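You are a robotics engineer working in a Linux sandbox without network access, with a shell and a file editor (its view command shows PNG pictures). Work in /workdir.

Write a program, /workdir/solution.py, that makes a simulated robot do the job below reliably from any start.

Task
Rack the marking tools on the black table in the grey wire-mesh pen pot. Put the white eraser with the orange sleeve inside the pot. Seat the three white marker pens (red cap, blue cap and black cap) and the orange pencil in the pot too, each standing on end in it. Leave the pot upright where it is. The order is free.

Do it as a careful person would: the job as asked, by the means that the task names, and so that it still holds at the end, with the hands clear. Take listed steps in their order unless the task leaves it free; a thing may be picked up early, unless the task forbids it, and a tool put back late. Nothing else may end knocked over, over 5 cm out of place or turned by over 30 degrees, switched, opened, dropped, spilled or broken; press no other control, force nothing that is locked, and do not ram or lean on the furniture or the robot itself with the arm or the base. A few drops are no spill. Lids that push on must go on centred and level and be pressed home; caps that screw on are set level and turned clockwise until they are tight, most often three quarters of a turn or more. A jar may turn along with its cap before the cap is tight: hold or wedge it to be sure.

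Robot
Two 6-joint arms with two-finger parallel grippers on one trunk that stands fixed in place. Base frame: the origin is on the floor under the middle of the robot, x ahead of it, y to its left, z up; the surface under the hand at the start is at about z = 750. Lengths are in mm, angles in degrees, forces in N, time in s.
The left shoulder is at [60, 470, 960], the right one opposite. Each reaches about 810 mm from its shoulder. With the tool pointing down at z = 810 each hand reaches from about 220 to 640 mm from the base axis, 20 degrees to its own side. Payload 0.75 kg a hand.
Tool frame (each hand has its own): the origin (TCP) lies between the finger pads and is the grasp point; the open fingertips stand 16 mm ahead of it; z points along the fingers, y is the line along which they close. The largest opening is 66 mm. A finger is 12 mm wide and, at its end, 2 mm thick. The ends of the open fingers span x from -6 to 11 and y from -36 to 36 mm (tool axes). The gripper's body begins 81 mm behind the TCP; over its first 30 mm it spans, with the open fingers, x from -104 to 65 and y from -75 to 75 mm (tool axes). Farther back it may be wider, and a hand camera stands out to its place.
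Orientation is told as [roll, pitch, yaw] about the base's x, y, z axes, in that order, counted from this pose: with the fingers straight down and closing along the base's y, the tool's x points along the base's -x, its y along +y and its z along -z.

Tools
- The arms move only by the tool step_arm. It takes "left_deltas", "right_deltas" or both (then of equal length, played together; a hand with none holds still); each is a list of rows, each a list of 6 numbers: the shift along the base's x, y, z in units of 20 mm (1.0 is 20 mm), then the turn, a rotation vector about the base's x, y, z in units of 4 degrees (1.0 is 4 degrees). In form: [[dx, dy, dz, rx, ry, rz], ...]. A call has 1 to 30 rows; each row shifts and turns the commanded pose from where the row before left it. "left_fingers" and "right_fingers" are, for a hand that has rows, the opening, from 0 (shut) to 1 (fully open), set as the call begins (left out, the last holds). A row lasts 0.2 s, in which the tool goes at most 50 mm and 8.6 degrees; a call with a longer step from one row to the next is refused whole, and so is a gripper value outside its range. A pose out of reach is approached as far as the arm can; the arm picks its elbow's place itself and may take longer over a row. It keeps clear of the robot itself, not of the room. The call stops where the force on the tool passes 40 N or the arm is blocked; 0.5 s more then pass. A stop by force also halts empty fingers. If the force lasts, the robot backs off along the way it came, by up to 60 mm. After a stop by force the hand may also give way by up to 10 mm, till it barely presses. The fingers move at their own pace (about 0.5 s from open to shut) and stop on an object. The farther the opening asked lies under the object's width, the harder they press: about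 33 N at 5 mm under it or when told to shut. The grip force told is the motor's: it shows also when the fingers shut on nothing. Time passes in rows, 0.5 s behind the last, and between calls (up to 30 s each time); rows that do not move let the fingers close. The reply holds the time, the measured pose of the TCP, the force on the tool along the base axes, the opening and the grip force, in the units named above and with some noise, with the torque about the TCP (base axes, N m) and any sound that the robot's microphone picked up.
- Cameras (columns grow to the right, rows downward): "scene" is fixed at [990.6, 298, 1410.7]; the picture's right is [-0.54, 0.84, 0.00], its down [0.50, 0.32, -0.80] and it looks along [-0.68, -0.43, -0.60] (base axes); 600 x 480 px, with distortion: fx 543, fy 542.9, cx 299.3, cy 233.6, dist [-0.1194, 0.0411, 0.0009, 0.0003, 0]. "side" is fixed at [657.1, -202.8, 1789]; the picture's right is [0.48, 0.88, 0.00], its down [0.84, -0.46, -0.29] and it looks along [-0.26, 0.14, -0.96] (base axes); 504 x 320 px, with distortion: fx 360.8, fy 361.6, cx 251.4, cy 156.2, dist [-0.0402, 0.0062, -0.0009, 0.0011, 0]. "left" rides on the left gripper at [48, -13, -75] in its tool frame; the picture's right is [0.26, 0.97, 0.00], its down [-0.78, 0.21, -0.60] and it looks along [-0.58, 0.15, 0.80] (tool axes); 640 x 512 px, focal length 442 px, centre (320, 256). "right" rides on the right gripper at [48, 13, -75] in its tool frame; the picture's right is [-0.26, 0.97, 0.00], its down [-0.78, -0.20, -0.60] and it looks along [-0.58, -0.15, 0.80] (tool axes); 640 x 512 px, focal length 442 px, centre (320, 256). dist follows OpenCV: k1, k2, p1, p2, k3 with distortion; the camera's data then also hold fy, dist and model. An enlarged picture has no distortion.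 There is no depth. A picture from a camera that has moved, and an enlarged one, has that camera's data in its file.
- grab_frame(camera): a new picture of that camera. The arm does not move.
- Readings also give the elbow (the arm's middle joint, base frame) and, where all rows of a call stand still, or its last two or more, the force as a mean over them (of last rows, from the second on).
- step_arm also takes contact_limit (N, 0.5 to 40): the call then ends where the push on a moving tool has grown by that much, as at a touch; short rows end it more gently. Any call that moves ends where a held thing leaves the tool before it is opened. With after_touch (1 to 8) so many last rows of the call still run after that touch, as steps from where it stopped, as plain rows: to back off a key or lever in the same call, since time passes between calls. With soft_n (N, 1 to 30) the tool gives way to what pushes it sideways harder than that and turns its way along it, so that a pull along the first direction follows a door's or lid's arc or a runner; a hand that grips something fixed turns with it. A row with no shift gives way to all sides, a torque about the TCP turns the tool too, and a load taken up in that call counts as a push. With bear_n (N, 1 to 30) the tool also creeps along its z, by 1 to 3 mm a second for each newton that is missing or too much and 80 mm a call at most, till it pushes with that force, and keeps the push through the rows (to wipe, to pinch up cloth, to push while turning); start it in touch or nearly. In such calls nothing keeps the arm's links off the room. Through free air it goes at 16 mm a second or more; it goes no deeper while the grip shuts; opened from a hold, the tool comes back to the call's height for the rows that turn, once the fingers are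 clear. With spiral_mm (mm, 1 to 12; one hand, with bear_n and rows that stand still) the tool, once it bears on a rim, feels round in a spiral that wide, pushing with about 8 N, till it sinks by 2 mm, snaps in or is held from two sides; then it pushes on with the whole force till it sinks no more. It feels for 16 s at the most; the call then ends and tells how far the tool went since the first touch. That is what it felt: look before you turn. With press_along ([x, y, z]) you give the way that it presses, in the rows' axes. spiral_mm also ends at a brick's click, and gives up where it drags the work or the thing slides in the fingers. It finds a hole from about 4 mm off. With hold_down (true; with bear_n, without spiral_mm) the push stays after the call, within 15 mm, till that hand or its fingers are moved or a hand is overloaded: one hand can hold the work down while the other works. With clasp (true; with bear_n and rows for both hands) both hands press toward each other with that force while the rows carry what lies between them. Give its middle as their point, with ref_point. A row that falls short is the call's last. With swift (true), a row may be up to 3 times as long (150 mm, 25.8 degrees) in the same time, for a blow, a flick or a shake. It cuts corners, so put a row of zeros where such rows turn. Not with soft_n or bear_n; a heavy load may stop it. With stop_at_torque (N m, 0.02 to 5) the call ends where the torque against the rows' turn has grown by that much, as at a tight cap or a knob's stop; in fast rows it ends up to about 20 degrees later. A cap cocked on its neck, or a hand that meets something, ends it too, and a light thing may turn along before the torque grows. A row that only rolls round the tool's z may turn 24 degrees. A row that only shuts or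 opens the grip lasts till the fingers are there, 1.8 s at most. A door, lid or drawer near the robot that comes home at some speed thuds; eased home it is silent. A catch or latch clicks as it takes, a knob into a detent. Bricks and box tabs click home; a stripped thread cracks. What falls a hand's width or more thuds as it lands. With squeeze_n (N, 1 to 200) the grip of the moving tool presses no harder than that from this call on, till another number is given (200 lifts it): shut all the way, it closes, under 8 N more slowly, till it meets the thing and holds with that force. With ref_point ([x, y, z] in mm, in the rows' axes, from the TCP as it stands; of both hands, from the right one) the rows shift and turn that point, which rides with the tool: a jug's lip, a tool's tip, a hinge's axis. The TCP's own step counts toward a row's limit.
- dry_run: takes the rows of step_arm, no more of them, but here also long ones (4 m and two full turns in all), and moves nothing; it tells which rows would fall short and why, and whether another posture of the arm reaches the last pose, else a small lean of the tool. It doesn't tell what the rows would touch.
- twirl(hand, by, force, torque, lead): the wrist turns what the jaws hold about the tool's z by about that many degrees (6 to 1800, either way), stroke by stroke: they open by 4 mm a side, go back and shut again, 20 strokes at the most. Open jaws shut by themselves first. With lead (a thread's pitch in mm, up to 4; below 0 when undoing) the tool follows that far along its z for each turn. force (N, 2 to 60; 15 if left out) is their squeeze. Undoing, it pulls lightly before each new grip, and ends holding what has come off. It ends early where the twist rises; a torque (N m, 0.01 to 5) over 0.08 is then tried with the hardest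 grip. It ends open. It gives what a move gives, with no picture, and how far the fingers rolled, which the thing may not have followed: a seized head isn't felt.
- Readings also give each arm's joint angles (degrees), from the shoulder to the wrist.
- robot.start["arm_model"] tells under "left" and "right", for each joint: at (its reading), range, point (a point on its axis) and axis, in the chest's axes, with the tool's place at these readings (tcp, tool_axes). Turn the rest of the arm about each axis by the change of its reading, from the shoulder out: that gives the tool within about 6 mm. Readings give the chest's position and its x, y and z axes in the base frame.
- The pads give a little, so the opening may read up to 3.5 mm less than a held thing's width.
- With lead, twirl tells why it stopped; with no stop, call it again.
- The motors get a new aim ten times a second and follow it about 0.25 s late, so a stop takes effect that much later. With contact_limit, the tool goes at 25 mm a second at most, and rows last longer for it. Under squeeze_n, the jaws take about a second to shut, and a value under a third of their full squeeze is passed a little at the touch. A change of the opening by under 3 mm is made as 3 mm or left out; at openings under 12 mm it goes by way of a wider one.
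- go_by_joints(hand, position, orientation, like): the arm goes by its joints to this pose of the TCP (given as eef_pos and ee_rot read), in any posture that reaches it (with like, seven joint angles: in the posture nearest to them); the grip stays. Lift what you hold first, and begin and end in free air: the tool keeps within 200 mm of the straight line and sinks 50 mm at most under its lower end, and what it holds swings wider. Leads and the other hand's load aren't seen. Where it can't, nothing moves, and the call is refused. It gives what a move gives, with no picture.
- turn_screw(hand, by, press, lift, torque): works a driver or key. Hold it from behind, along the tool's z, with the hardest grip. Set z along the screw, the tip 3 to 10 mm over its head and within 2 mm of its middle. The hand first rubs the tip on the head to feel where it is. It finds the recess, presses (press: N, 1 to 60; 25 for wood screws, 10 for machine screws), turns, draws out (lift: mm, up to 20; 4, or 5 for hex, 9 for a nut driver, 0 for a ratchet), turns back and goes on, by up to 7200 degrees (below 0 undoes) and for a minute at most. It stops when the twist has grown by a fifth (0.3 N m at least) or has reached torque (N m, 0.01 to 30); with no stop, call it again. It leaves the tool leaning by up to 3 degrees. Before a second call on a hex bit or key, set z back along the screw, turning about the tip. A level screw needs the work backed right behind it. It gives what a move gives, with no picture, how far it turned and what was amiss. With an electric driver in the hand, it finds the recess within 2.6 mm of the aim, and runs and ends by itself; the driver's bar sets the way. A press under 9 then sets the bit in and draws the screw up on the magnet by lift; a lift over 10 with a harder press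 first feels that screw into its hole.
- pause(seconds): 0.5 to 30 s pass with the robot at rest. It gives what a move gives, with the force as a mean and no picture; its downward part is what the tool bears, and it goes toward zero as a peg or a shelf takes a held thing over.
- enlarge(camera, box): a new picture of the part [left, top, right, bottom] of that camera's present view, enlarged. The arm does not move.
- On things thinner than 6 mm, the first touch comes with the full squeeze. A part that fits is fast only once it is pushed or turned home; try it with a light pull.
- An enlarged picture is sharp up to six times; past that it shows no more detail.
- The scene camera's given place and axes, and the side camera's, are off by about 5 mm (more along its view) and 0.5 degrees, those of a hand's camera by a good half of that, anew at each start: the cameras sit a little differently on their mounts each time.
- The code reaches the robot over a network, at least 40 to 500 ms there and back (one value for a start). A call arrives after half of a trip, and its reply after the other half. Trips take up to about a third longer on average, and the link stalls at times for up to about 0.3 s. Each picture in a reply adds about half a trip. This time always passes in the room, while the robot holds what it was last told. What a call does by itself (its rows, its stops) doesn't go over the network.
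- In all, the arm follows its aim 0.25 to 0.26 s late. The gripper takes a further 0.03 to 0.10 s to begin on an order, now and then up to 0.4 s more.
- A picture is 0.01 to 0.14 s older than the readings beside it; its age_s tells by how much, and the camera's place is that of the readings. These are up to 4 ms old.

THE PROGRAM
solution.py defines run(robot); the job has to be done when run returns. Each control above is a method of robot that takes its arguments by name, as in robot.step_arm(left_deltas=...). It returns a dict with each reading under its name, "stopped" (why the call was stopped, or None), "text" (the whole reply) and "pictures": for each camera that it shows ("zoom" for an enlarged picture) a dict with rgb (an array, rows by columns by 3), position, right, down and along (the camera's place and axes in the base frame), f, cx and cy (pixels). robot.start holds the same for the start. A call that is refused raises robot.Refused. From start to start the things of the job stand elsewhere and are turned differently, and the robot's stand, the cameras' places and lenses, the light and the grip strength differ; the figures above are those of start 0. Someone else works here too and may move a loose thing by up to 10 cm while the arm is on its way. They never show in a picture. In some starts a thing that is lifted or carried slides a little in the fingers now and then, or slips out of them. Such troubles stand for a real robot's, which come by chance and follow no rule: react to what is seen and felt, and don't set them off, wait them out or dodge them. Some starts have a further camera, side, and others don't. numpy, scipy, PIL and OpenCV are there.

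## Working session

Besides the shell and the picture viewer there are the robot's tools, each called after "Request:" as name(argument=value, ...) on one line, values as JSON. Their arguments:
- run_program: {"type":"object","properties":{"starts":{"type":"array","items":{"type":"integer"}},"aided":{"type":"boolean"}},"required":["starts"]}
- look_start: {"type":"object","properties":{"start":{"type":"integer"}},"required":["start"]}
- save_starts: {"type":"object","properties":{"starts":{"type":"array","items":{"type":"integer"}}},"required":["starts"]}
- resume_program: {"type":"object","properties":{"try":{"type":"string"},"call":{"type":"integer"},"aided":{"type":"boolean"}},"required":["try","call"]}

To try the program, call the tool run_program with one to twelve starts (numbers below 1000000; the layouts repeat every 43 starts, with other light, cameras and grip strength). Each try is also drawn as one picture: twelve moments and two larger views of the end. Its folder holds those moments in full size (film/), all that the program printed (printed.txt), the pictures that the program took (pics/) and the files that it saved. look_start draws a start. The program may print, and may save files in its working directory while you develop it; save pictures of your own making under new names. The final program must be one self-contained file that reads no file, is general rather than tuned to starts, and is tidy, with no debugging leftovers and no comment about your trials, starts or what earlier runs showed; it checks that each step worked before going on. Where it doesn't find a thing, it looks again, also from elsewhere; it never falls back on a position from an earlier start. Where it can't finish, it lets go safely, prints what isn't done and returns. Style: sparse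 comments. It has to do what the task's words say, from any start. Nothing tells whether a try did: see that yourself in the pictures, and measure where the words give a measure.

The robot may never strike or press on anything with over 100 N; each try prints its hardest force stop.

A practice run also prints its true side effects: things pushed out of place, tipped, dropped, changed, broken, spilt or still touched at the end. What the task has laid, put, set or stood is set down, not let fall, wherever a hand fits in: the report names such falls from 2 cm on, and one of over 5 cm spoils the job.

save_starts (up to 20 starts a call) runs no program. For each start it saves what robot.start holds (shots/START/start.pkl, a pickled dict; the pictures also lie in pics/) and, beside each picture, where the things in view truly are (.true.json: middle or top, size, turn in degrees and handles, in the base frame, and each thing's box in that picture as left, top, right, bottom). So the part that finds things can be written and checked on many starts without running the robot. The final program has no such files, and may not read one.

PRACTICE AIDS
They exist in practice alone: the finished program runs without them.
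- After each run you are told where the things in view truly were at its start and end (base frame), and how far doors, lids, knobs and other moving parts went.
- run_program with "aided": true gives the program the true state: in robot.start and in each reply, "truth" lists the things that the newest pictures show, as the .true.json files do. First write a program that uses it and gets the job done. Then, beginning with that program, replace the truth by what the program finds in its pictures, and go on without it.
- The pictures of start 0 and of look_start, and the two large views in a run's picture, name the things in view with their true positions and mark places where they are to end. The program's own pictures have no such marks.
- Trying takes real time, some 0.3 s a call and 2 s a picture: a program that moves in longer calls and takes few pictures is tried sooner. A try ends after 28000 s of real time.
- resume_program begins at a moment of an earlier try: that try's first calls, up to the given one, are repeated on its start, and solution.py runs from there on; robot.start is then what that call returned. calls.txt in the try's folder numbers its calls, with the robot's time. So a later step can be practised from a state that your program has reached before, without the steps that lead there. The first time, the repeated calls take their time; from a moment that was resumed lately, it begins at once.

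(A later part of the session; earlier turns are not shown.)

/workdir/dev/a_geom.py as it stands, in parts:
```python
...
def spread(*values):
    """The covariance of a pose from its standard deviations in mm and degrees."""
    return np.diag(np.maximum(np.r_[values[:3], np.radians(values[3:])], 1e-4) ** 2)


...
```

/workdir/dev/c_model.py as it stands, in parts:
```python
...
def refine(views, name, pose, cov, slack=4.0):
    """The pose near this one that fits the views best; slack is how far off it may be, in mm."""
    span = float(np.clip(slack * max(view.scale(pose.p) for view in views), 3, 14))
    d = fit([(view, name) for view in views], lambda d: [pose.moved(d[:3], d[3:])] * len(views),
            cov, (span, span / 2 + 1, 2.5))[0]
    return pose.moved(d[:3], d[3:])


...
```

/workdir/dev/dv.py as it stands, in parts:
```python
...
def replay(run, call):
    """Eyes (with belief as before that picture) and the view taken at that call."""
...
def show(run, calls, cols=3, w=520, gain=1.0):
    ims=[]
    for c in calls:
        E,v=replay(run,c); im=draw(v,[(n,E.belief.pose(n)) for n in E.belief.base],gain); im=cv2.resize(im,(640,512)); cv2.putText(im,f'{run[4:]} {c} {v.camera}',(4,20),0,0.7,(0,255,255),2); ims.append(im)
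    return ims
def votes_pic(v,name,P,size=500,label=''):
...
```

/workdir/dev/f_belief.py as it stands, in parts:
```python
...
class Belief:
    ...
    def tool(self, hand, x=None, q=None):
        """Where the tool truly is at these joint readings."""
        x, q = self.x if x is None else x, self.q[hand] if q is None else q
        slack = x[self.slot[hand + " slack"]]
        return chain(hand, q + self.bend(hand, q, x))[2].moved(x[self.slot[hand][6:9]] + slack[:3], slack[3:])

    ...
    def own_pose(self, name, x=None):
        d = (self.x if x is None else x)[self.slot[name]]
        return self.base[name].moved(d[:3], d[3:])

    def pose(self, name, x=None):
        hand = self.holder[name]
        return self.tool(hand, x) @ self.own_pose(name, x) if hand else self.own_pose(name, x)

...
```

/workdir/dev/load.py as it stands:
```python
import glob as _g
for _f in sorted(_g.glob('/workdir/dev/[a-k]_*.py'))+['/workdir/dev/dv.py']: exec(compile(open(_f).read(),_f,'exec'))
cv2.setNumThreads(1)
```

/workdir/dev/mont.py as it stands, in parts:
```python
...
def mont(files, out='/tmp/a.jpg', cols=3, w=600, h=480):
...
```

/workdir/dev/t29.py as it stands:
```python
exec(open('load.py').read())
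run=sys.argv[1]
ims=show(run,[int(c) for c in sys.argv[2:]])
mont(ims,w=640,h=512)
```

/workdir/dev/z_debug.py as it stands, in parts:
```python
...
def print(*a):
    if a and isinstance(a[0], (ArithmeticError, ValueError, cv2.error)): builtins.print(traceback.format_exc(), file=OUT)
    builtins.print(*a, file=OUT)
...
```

```bash
cd /workdir/dev && python3 t29.py 018_start50 171 174 187 199 204 172; n=$(grep -nE '^\[240\] t=' ../runs/018_start50/dbg.txt | head -1 | cut -d: -f1); sed -n "$n,$((n+110))p" ../runs/018_start50/dbg.txt | grep -v 'pursue n=1' | cut -c1-170
```

```text
[240] t=602 left: bla[ 2.6  1.  -0. ] m0.93; blu[ 2.3  0.2 -2.3] az-62 el54 (T yaw-62 tilt54 z931) m0.55; pen[ 1.4 -1.6  0.6] m0.57; pot[ 1.5  0.2 -0.9] m0.53
[241] t=602 scene: blu[ 2.2 -0.4 -2.3] az-62 el54 (T yaw-62 tilt54 z931) m0.79; pot[ 1.4 -0.2 -0.7] m0.54
[244] travel left [-51.  17.  91.  67.  48.  94.] err 0.5
[245] pursue n=316 score 0.67 blu[42.9 -3.   9.1] az177 el54 (T yaw-99 tilt90 z904) moved [40.  -3.8 10.1] 36deg le:0.72/0.9 sc:0.19/0.1
[245] t=623 left: blu[41.1 -2.7 11.4] az177 el54 (T yaw-99 tilt90 z904) m0.71; pot[ 1.4 -0.2 -0.8] m0.41
[246] t=623 scene: 
[249] travel left [ -31.   36.   44.   -8.   84. -150.] err 0.3
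[250] pursue n=316 score 0.61 blu[ 2.3 -0.7 -2.3] az-58 el52 (T yaw-58 tilt52 z928) moved [-16.   34.3  12.7] 37deg le:0.38/0.8 sc:0.85/0.8
[250] t=647 left: bla[ 2.8  0.7 -0. ] m0.92; blu[ 2.  -0.2 -2. ] az-58 el52 (T yaw-58 tilt52 z928) m0.55; pen[ 1.3 -1.6  0.6] m0.72; pot[ 1.9 -0.1 -0.8] m0.48
[251] t=647 scene: blu[ 1.8 -0.7 -1.8] az-58 el52 (T yaw-58 tilt52 z928) m0.85; pot[ 1.7 -0.3 -1. ] m0.53
the blue marker or the pot doesn't keep still
!!!!! RECOVER 251
===== blue marker
[254] pursue n=316 score 0.71 blu[ 2.4 -0.7 -2.1] az-58 el52 (T yaw-58 tilt52 z927) moved [ 0.1  0.1 -0.1] 0deg le:0.57/0.7 sc:0.85/0.8
[254] t=656 left: bla[ 2.8  0.7 -0. ] m0.92; blu[ 2.5 -0.7 -2.2] az-58 el52 (T yaw-58 tilt52 z927) m0.56; pen[ 1.3 -1.7  0.6] m0.77; pot[ 1.8 -0.5 -1.1] m0.44
[255] t=656 scene: blu[ 2.4 -0.7 -2.1] az-58 el52 (T yaw-58 tilt52 z927) m0.85; pot[ 1.8 -0.4 -1.2] m0.59
[258] travel left [-51.  18.  89.  66.  48.  95.] err 0.3
[259] pursue n=316 score 0.66 blu[42.  -2.7  9.3] az177 el54 (T yaw-131 tilt90 z903) moved [39.9 -3.4 10.2] 36deg le:0.71/0.9 sc:0.20/0.1
[259] t=678 left: blu[40.3 -2.5 11.9] az177 el54 (T yaw-131 tilt90 z903) m0.70; pot[ 1.7 -0.4 -1.2] m0.40
[260] t=678 scene: 
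[261] travel left [-43.  31.  53.  19.  82. 138.] err 0.4
[262] pursue n=316 score 0.29 blu[ 39.9  -2.6 -13.6] az142 el89 (T yaw-2 tilt54 z926) moved [ 0.1 -0.6  0.1] 1deg le:0.34/1.0 sc:-0.00/0.1
[262] t=685 left: pot[ 1.6  0.1 -1.1] m0.33
[263] t=685 scene: pot[ 1.7 -0.2 -1.1] m0.42
lower pot cost 0.1 foot [ -7.5 -22.5   1.1] top [ -7.5 -22.5 136.1] az -0
[265] go [ 508.  138. 1030.] miss 0.4 off [-0.1  0.1 -0.3] w 19.2 F [-1.6, 1.8, -9.8]
[267] go [508. 138. 998.] miss 0.8 off [-0.7 -0.1 -0.1] w 19.2 F [-17.9, 16.4, -6.4]
[268] t=695 left: pot[ 1.6 -0.1 -1. ] m0.39
[269] pursue n=316 score 0.74 blu[ 1.   0.1 -1.7] az1 el53 (T yaw0 tilt53 z886) moved [-38.1   0.9  12.7] 37deg le:0.62/0.7 sc:0.88/0.5
[269] t=695 left: blu[ 0.9  0.1 -2.4] az1 el53 (T yaw0 tilt53 z886) m0.61; pot[ 1.5 -0.1 -0.9] m0.37
[270] t=695 scene: blu[ 1.1 -0.  -1.7] az1 el53 (T yaw0 tilt53 z886) m0.88; pot[ 1.6 -0.1 -1. ] m0.33
[274] go [509. 137. 962.] miss 1.3 off [-0.2  0.6 -1.6] w 18.9 F [-8.7, 10.9, 2.5]
[275] go [511. 136. 925.] miss 1.2 off [ 0.5 -0.7 -1.5] w 18.9 F [0.6, -2.4, 5.6]
[276] t=708 left: 
[277] pursue n=316 score 0.62 blu[ 2.3  0.4 -0.2] az-0 el63 (T yaw-1 tilt63 z806) moved [-26.6  -0.2   7.8] 27deg le:0.64/0.9 sc:0.07/0.0
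[277] t=708 left: blu[ 2.5  0.3 -0.1] az-0 el63 (T yaw-1 tilt63 z806) m0.65
[278] t=708 scene: 
[280] go [513. 136. 885.] miss 1.6 off [-0.9 -0.6 -1.9] w 18.9 F [3.8, -7.0, -6.8]
[281] go [513. 136. 872.] miss 6.0 off [ 1.2 -2.9  8.3] w 18.9 F [-9.4, 11.1, 11.6]
[282] grip 27 -> 26.9 tool [513.8 135.2 870.9] lowest 848.8
[283] go [514. 135. 896.] miss 2.8 off [ 0.9  2.1 -2.5] w 26.9 F [9.2, -11.9, -11.3]
[284] go [ 508.  138. 1038.] miss 1.8 off [-0.7  0.  -2.8] w 26.9 F [-20.3, 17.7, -9.7]
[286] travel left [-35.  13.  93.   3.  59.  -0.] err 0.3
[287] t=739 left: 
[288] t=739 scene: 
[287] pursue n=886 score 0.71 blu[-2.3  1.8  4.7] az133 el89 (T yaw1 tilt90 z750) moved [-5.3  3.5 -6.8] 0deg le:0.76/1.0 sc:0.66/0.5
   TRUE eraser [ -6.  -9. -17.] yaw 60.0 tilt 128 [754.0, 810.0]
   TRUE pen pot [556.0, 172.0, 799.0] yaw 109.0 tilt 0 [750.0, 848.0]
   TRUE marker pen [  3. -10.  18.] yaw 54.0 tilt 69 [751.0, 882.0]
   TRUE marker pen [-35. -36.  18.] yaw 1.0 tilt 90 [750.0, 885.0]
===== black marker
plan right cost 2.5 lay slant -102 tool [ 408. -119.  767.] az 67 cpu 144
[289] travel left [  8. -25. 128.   0.  77.   0.] err 0.5
[290] travel right [51. 30. 58. -0. 82. -0.] err 0.2
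[291] t=756 right: pen[ 2.5 -0.6  0.6] m0.17; pot[-23.9 -10.7  -1.1] m0.51
[292] travel right [ 37.  47.  47.  17.  75. -53.] err 0.9
[293] t=760 right: pot[-23.7 -10.6  -1. ] m0.29
[294] travel right [ 71.  39.  73. -37.  55.  83.] err 0.3
lay black marker [ 399.  -138.4  759. ]
[295] t=766 right: bla[ -8.9 -14.7   0. ] m0.76; pot[-23.4 -10.5  -1.1] m0.45
[297] travel right [  62.   38.   56.  -30.   57. -125.] err 0.3
lay pencil [360.6 181.7 753.5]
[298] t=778 right: pen[-18.8 -14.8   0.6] m0.75; pot[-23.1 -10.3  -1.2] m0.27
[301] travel right [ 39.  39.  54.  31.  59. 132.] err 0.8
[302] t=798 right: bla[-12.9 -14.3   0. ] m0.93; pen[-20.8 -15.2   0.6] m0.84
[304] travel right [ 39.  14. 104.   6.  53. -28.] err 0.5
[305] t=808 right: bla[-15.1 -14.2  -0. ] m0.77; pen[-22.1 -14.6   0.6] m0.86; pot[-23.  -10.8  -1.2] m0.40
plan left cost 1.5 pot slant 43 tool [410. -82. 767.] az -111 cpu 145
[306] travel right [ -8. -25. 128.   0.  77.  -0.] err 0.3
[308] travel left [-53.  43.  64. -16.  55.  48.] err 0.3
lay black marker [ 405.1 -123.7  760.3]
[309] t=822 left: bla[2.3 0.2 0. ] m0.69
plan right cost 2.5 lay slant -102 tool [ 407. -120.  767.] az 68 cpu 147
[311] travel left [  8. -25. 128.   0.  77.   0.] err 0.4
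[312] travel right [ 39.  18.  99.   6.  55. -29.] err 0.3
lay black marker [ 386.9 -139.2  761. ]
[313] t=838 right: bla[-15.6 -14.6   0. ] m0.79; pot[-23.  -10.8  -1.2] m0.47
plan left cost 1.4 pot slant 43 tool [409. -82. 767.] az -111 cpu 147
[314] travel right [ -8. -25. 128.   0.  77.  -0.] err 0.3
[316] travel left [-53.  43.  64. -16.  55.  48.] err 0.3
lay black marker [ 405.  -123.7  760.1]
```

View /tmp/a.jpg

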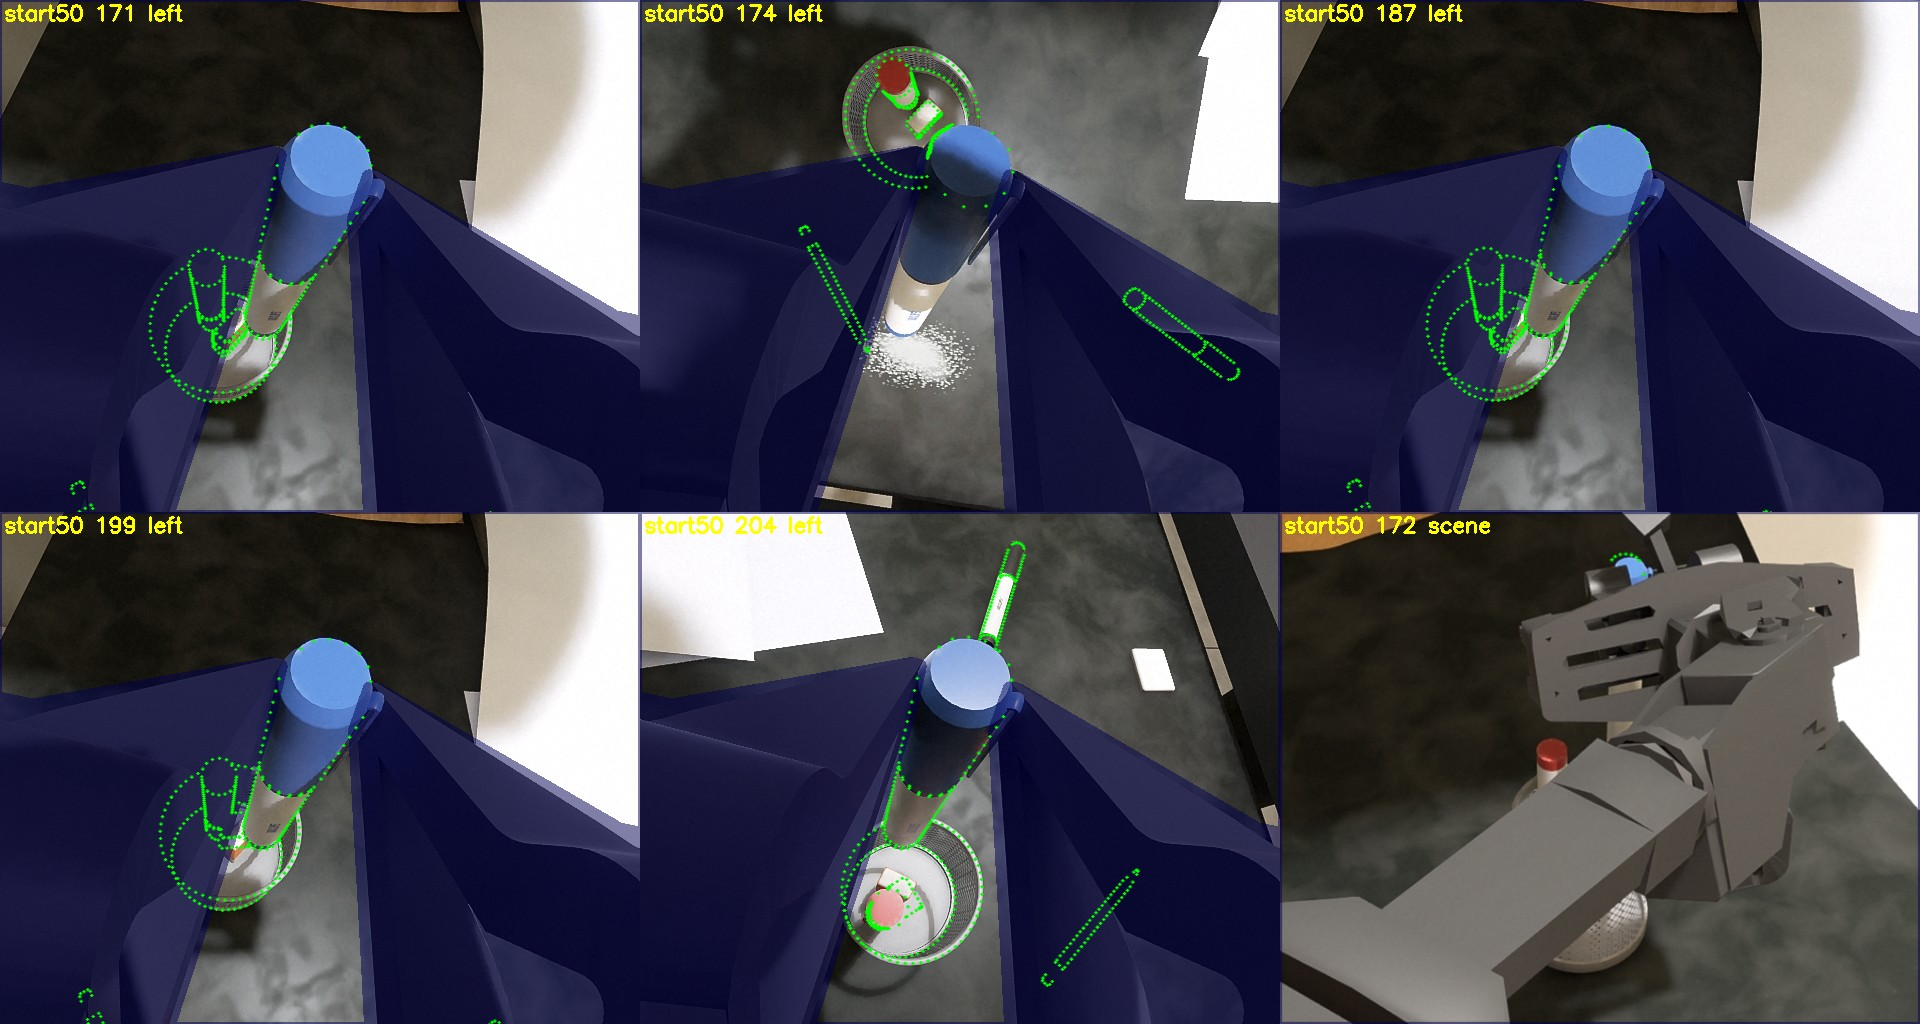

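```bash
cd /workdir/dev && cat d_search.py | sed -n 150,255p; cat > t46.py <<'EOF'
exec(open('load.py').read())
run='018_start50'
E2,v2=replay(run,174); false=E2.belief.own_pose('blue marker')
E,v=replay(run,171); B=E.belief
ims=[votes_pic(v,'blue marker',B.tool('left')@false,label='false'),votes_pic(v,'blue marker',refine([v],'blue marker',B.pose('blue marker'),spread(3,3,3,3,3,3)),label='true')]
ims+=[cv2.resize(i,(500,500)) for i in show(run,[269,276,287,288])]
mont(ims,w=500,h=500)
EOF
python3 t46.py
```

```text
    marks = []
    for option in (pose, twin(name, pose)):
        if name == "pencil":
            ends = [strip(view, option, *x, np.linspace(-1.5, 1.5, 3), name) for x in ((46, 55), (-56, -49))]
            if any(end is None for end in ends):
                return 0.0
            warmth = [(end[..., 0] - end[..., 2]).mean() / (end.mean() + 25) for end in ends]
            marks.append(4 * (warmth[0] - warmth[1]))
        else:
            cap = strip(view, option, 30, 60, np.arange(-13, 13.1, 1), name)
            if cap is None:
                return 0.0
            level = np.log(cap.mean(2) + 8)
            level -= level.mean(0)
            profile = level.mean(1, keepdims=True)
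            marks.append(math.log((profile.std() + 0.02) / ((level - profile).std() + 0.03)))
    return (marks[0] - marks[1]) * (1 - (unit(pose.p - view.pose.p) @ pose.R[:, 0]) ** 2)


def settle(view, name, pose, doubt=0.0):
    """Fits a thing that rests on the table; doubt is how far off the camera's height may be."""
    tilt = doubt / 2.5
    pose = refine([view], name, pose, spread(6, 6, doubt, tilt, tilt, 0 if name == "pot" else 6))
    return Trace(view, name, pose).match(), pose


def slide(view, name, pose, doubt=0.0):
    """Like settle, but first moves a lying thing along its length, about which its long edges tell nothing."""
    best = settle(view, name, pose, doubt)
    if name == "pot" or on_end(pose):
        return best
    options = [best[1] @ Pose((x, 0, 0)) for x in range(-22, 23, 2) if abs(x) > 2]
    other = settle(view, name, max(options, key=lambda option: agreement([view], name, option, 1.2)), doubt)
    return other if other[0] > best[0] + 0.04 else best


def search(view, names, centre=None, reach=0, doubt=0.0, count=3):
    """For each name, the places on the table where it may be, as (match, pose), best first."""
    centre, half = (AREA_MIDDLE, AREA_HALF) if centre is None else (centre[:2], vec(reach, reach))
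    pens = [name for name in names if name not in ("pot", "eraser")]
    places = lying_places(view, pens, centre, half, count) if pens else {}
    for name in pens:
        variants = [Pose((x, 0, 0)) for x in (-8, 0, 8)] if name == "pencil" else [Pose(), Pose((88, 0, 0), rot_z(math.pi))]
        places[name] = [[pose @ variant for variant in variants] for pose in places[name]]
    if "pot" in names:
        places["pot"] = [[pose] for pose in pot_places(view, centre, half, count)]
    if "eraser" in names:
        places["eraser"] = eraser_places(view, centre, half + 30, count + 1)
    out = {}
    for name, groups in places.items():
        out[name] = []
        for group in groups:
            pose = max((settle(view, name, pose, doubt) for pose in group), key=lambda e: e[0] + 0.07 * (e[1].R[2, 2] > 0.7))[1]
            match, pose = slide(view, name, pose, doubt)
            if name in ("pencil", "black marker") and right_way_round(view, name, pose) < 0:
                match, pose = settle(view, name, twin(name, pose), doubt)
            remote = (np.abs(pose.p[:2] - HANDY_MIDDLE) - HANDY_HALF).max()
            out[name].append((match - np.clip(remote / 150, 0, 0.2), pose))
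        out[name].sort(key=lambda entry: -entry[0])
    return out


def agreement(views, name, pose, tolerance=0.0):
    """The match over several views, each counting as far as it has the thing in sight."""
    total, weight = 0.0, 0.0
    for view in views:
        trace, reach = Trace(view, name, pose), float(np.clip(tolerance * view.scale(pose.p), 1.5, 7))
        share = min(trace.in_sight(), 0.6)
        total += share * trace.match(reach, 0.8 if reach < 2.5 else 1.6 if reach < 5 else 3.0)
        weight += share
    return total / max(weight, 0.3)


def pursue(views, name, guesses, cov, allowed=lambda pose: True):
    """Tries guessed poses on the views and fits the best few; the first guess is favoured."""
    scores = np.array([agreement(views, name, pose, 2.2) for pose in guesses])
    tips = np.array([pose(np.diag(SHAPES[name].half)[:2]).ravel() for pose in guesses])
    best, k = (-1.0, guesses[0]), 0
    for attempt in range(min(7, len(guesses))):
        pose = refine(views, name, guesses[k], cov)
        score = agreement(views, name, pose)
        if score > best[0] + (0.06 if best[0] > 0 and attempt else 0) and allowed(pose):
            best = (score, pose)
        scores[norm(tips - tips[k], axis=1) < 5] = -9
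        k = np.argmax(scores)
    return best


def clutter_of(view, things):
    """Plan maps of where the table is bare, and of where something bright lies that is none of these things."""
    rgb, seen, points = plan_view(view, AREA_MIDDLE, AREA_HALF, TABLE + 4)
    level = np.log(cv2.GaussianBlur(rgb, (0, 0), 1.0).mean(2) + 15)
    usual = np.median(level[seen & (np.abs(points - (430, 0)) < (150, 400)).all(2)])
    ground = np.minimum(cv2.morphologyEx(level, cv2.MORPH_OPEN, np.ones((31, 31), np.uint8)), usual + 0.35)
    bright = (level - ground > 0.6) & plan_view(view.without(things), AREA_MIDDLE, AREA_HALF, TABLE + 4)[1]
    return seen & ~bright, cv2.morphologyEx(bright.astype(np.uint8), cv2.MORPH_OPEN, np.ones((3, 3))) > 0


class Margin:
    """How far points lie inside the marked part of a plan map."""

    def __init__(self, marked):
        self.depth = CELL * np.minimum(cv2.distanceTransform(marked.astype(np.uint8), cv2.DIST_L2, 3), 99)

    def __call__(self, points):
        return sample(self.depth, (points[..., :2] - AREA_MIDDLE + AREA_HALF) / CELL)
```

View /tmp/a.jpg

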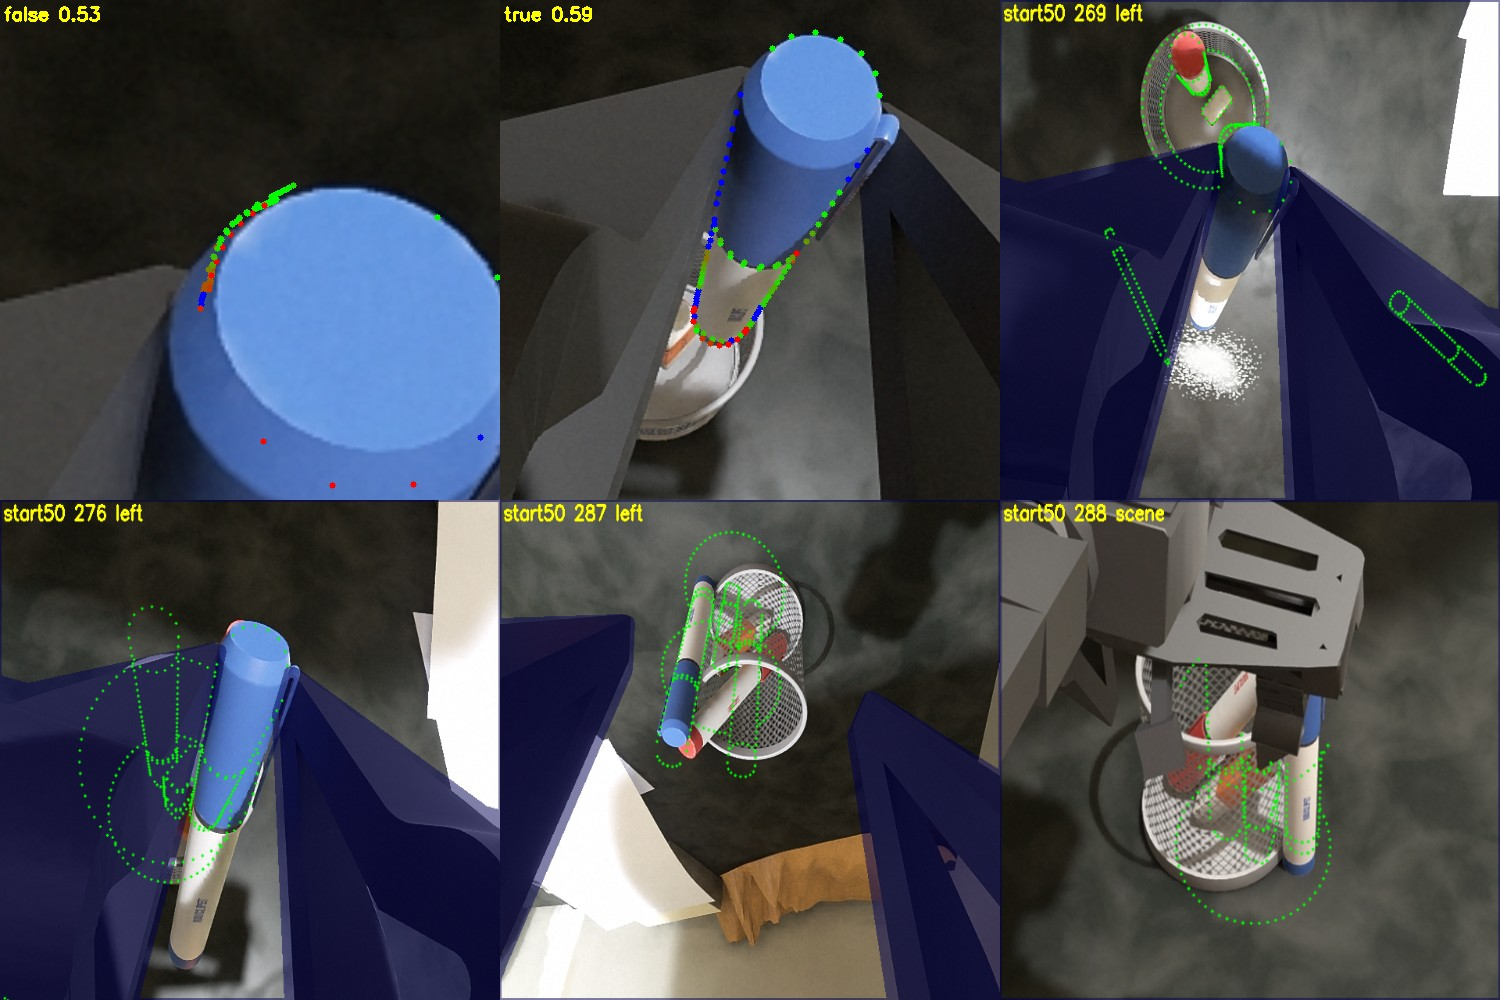

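```bash
cd /workdir/dev && cat > t47.py <<'EOF'
import re,glob
from collections import Counter
C=Counter()
for f in sorted(glob.glob('/workdir/runs/01[4568]_*/dbg.txt')):
    L=open(f).read().split('\n'); name=None; run=f.split('/')[-2]
    for i,l in enumerate(L):
        if l.startswith('====='): name=l[6:9]
        if l.startswith('lower pot'):
            j=i
            while 'travel' not in L[j]: j-=1
            top=' '.join(x for x in L[j:i] if ' t=' in x)
            k=i+1; stages=[]; cur=''
            while k<len(L) and ' grip ' not in L[k] and 'RECOVER' not in L[k]:
                if ' t=' in L[k]: cur+=L[k]
                elif ' go ' in L[k] and cur: stages.append(cur); cur=''
                k+=1
            m=k; rack=[]; cur=''
            while m<len(L) and not L[m].startswith(('=====','strays','!!!')):
                if ' t=' in L[m]: cur+=L[m]
                m+=1
            key=(name, name+'[' in top or name+'@' in top, 'pot[' in top, tuple((name+'[' in s or name+'@' in s,'pot[' in s) for s in stages), 'pot[' in cur)
            C['n']+=1
            if not key[1]: print(run,name,'held unseen at top',L[j][:6])
            if not key[2]: print(run,name,'pot unseen at top')
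            for q,(a,b) in enumerate(key[3]):
                C[('stage',q,name=='era','held',a)]+=1; C[('stage',q,name=='era','pot',b)]+=1
            if not key[4] and 'RECOVER' not in L[k]: print(run,name,'pot unseen in rack',L[k][:6])
for k in sorted(C,key=str): print(k,C[k])
EOF
python3 t47.py; grep -hE 'pursue n=(2[0-9][0-9]|3[0-9][0-9]) ' /workdir/runs/01[4568]_*/dbg.txt | awk '{for(i=1;i<=NF;i++) if($i ~ /deg$/) {d=$i; sub("deg","",d); print int(d/3)*3}}' | sort -n | uniq -c
```

```text
018_start4311 pen held unseen at top [247] 
018_start46 bla held unseen at top [251] 
018_start50 blu held unseen at top [261] 
018_start50 blu pot unseen in rack [282] 
018_start860018 pen held unseen at top [275] 
('stage', 0, False, 'held', False) 2
('stage', 0, False, 'held', True) 98
('stage', 0, False, 'pot', False) 23
('stage', 0, False, 'pot', True) 77
('stage', 0, True, 'held', True) 25
('stage', 0, True, 'pot', False) 2
('stage', 0, True, 'pot', True) 23
('stage', 1, False, 'held', False) 3
('stage', 1, False, 'held', True) 95
('stage', 1, False, 'pot', False) 51
('stage', 1, False, 'pot', True) 47
('stage', 1, True, 'held', True) 25
('stage', 1, True, 'pot', True) 25
n 125
    349 0
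      6 3
      3 6
      1 15
      2 18
      1 27
     16 36
```

```bash
cd /workdir/dev && for r in 018_start4311:247 018_start46:251 018_start860018:275; do f=../runs/${r%:*}/dbg.txt; n=$(grep -nE "^\[${r#*:}\] travel" $f | head -1 | cut -d: -f1); sed -n "$((n-3)),$((n+22))p" $f | grep -vE 'pursue n=(1|[0-9]{4}) ' | cut -c1-170; echo; done; grep -E 'pursue n=(2[0-9][0-9]|3[0-9][0-9]) .* (1[0-9]|[6-9])deg' /workdir/runs/01[4568]_*/dbg.txt | cut -c15-190
```

```text
[247] travel right [18. 26. 76. 51. 91. 73.] err 0.2
[248] pursue n=406 score 0.34 pen[ 2.  -3.1  3.4] az-61 el83 (T yaw119 tilt99 z914) moved [-0.6  0.3  0.9] 1deg ri:0.36/0.3 sc:0.00/0.0
[248] t=509 right: 
[249] t=509 scene: pot[ 0.5 -3.1 -1. ] m0.53
[248] pursue n=911 score 0.11 era[23.   3.1 -0.1] az-133 el89 (T yaw-55 tilt90 z754) moved [22.   5.7 -0.3] 178deg ri:0.00/0.0 sc:0.12/0.3
[248] pursue n=646 score 0.23 bla[-5.6 -2.3  1.5] az-116 el88 (T yaw-52 tilt90 z754) moved [-6.6  2.8 -0.3] 2deg ri:0.31/0.2 sc:0.00/0.0
lower pot cost 2.6 foot [ 11.  -14.2  14.9] top [ 19.9 -29.6 141.6] az 120
[250] go [ 435. -181. 1006.] miss 1.3 off [ 1.1 -0.2 -0.7] w 5.8 F [5.4, 2.1, 5.3]
[251] go [ 433. -177.  974.] miss 1.1 off [ 0.8 -0.7 -0.8] w 5.8 F [5.0, 0.1, 6.0]
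[252] t=516 right: 
[253] pursue n=406 score 0.28 pen[ 2.2 -3.7  3.7] az-62 el82 (T yaw119 tilt100 z873) moved [-0.3 -0.4  0.5] 0deg ri:0.31/0.3 sc:0.00/0.0
[253] t=516 right: 
[254] t=516 scene: 
[253] pursue n=916 score 0.05 era[  3.6 -30.7  -0. ] az-101 el90 (T yaw-55 tilt90 z754) moved [  2.6 -28.1  -0.2] 1deg ri:0.06/0.2 sc:0.00/0.0
[253] pursue n=569 score 0.11 blu[ 2.2 -2.   0.4] az22 el90 (T yaw90 tilt90 z754) moved [ 0.1 -0.1  0.1] 0deg ri:0.24/0.1 sc:0.15/0.1

[247] t=511 left: bla[ 4.3  3.4 -0. ] az-85 el1 (T yaw-85 tilt1 z813) m0.70
[248] t=511 scene: pen[3.4 3.5 0.6] m0.86
[251] jump left
[251] travel left [ -4.  21.  85. -65.  66. -82.] err 1.6
[252] pursue n=361 score 0.19 bla[-5.6 27.4 -3.2] az-71 el72 (T yaw-85 tilt98 z893) moved [-4.9 16.5 -2.8] 17deg le:0.20/0.8 sc:0.04/0.0
[252] t=525 left: pot[ 2.1  3.9 -0.5] m0.49
[253] t=525 scene: 
[252] pursue n=995 score 0.11 blu[-16.7  13.8   1.4] az-10 el88 (T yaw-95 tilt90 z754) moved [-7.3 49.2  0.7] 1deg le:0.00/0.0 sc:0.12/0.3
lower pot cost 0.0 foot [-20.   10.    0.5] top [-20.   10.  135.5] az -75
[256] go [ 553.  268. 1020.] miss 1.8 off [ 1.  -0.  -2.5] w 15.7 F [6.0, -1.1, -6.6]
[257] go [553. 268. 988.] miss 1.6 off [ 0.2  0.9 -2.3] w 15.7 F [2.0, 0.5, 5.8]
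[258] t=538 left: pot[ 2.2  3.9 -0.5] m0.50
[259] pursue n=361 score 0.45 bla[ 1.6  1.5 -5.4] az103 el83 (T yaw-76 tilt98 z861) moved [ 1.7 -8.7 -4.2] 6deg le:0.47/0.5 sc:0.00/0.0
[259] t=538 left: bla[ 1.9  2.2 -4. ] az103 el83 (T yaw-76 tilt98 z861) m0.36; pot[ 2.2  3.9 -0.5] m0.54
[260] t=538 scene: 
[259] pursue n=992 score 0.14 blu[-30.8  11.1   0.3] az57 el80 (T yaw-95 tilt90 z754) moved [-21.4  46.5  -0.4] 10deg le:0.14/0.9 sc:0.00/0.0

[272] pursue n=361 score 0.19 pen[-0.2  5.8  2.4] az-170 el23 (T yaw10 tilt25 z927) moved [0.1 0.1 0.6] 1deg le:0.32/0.2 sc:0.00/0.0
[272] t=524 left: 
[273] t=524 scene: pot[-0.1  5.3 -0.5] m0.54
[275] travel left [-54.  32.  78.  83.  65.  83.] err 0.3
[276] pursue n=361 score 0.36 pen[-4.7  2.6 -1.2] az-92 el84 (T yaw55 tilt96 z905) moved [-3.6 -0.8 -0.1] 4deg le:0.57/0.2 sc:0.05/0.1
[276] t=536 left: 
[277] t=536 scene: pot[-0.3  5.6 -0.5] m0.07
[276] pursue n=696 score 0.18 era[-11.9  29.4 -20.7] az-42 el1 (T yaw-158 tilt90 z754) moved [ -9.4  23.6 -20.3] 88deg le:0.00/0.0 sc:0.18/0.5
[276] pursue n=499 score 0.08 red[-12.9  -9.3   1.6] az162 el90 (T yaw-82 tilt90 z754) moved [-28.2   4.6   0.2] 1deg le:0.00/0.0 sc:0.09/0.3
[276] pursue n=601 score 0.02 blu[-1.9  4.1  1. ] az-155 el89 (T yaw-82 tilt90 z754) moved [ 0.3 -0.7  0.3] 1deg le:0.00/0.0 sc:0.02/0.6
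[276] pursue n=645 score 0.28 bla[-0.4  6.3 -0.5] az-61 el90 (T yaw6 tilt90 z754) moved [0.2 0.2 0.1] 0deg le:0.00/0.0 sc:0.28/0.7
lower pot cost 0.0 foot [-10.  -12.5   0.5] top [-18.9 -27.9 127.3] az 17
[278] go [ 538.  145. 1007.] miss 0.6 off [-0.2 -0.2 -0.5] w 6.7 F [3.0, -4.1, 3.6]
[279] go [540. 149. 975.] miss 1.2 off [-0.2 -0.8  1. ] w 6.7 F [1.7, -4.4, 4.5]
[280] t=544 left: 
[281] pursue n=361 score 0.47 pen[-4.2  3.2 -1.5] az-120 el83 (T yaw41 tilt99 z865) moved [0.  0.2 0. ] 0deg le:0.54/0.2 sc:0.38/0.1
[281] t=544 left: 
[282] t=544 scene: pot[-0.5  6.  -0.5] m0.10
[281] pursue n=696 score 0.12 era[-21.4  14.    2.2] az-121 el75 (T yaw-158 tilt90 z754) moved [-18.9   8.2   2.6] 14deg le:0.00/0.0 sc:0.14/0.3
[281] pursue n=492 score 0.11 red[ 12.8 -23.7   1.2] az110 el89 (T yaw6 tilt90 z754) moved [-28.4 -29.8  -0.1] 1deg le:-0.00/0.1 sc:0.15/0.3

016_start3/dbg.txt:[265] pursue n=361 score 0.66 bla[-1.7 -0.8  0.1] az130 el84 (T yaw-56 tilt96 z901) moved [ 2.8 -4.4  0.2] 6deg le:0.51/0.5 sc:0.73/1.0 si:0.71/0.9
018_start45/dbg.txt:[134] pursue n=361 score 0.48 red[-0.6  2.8 -0.7] az70 el84 (T yaw-118 tilt96 z899) moved [-4.7 -4.6 -2. ] 6deg le:0.04/0.5 sc:0.87/0.9
018_start46/dbg.txt:[252] pursue n=361 score 0.19 bla[-5.6 27.4 -3.2] az-71 el72 (T yaw-85 tilt98 z893) moved [-4.9 16.5 -2.8] 17deg le:0.20/0.8 sc:0.04/0.0
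018_start46/dbg.txt:[259] pursue n=361 score 0.45 bla[ 1.6  1.5 -5.4] az103 el83 (T yaw-76 tilt98 z861) moved [ 1.7 -8.7 -4.2] 6deg le:0.47/0.5 sc:0.00/0.0
```

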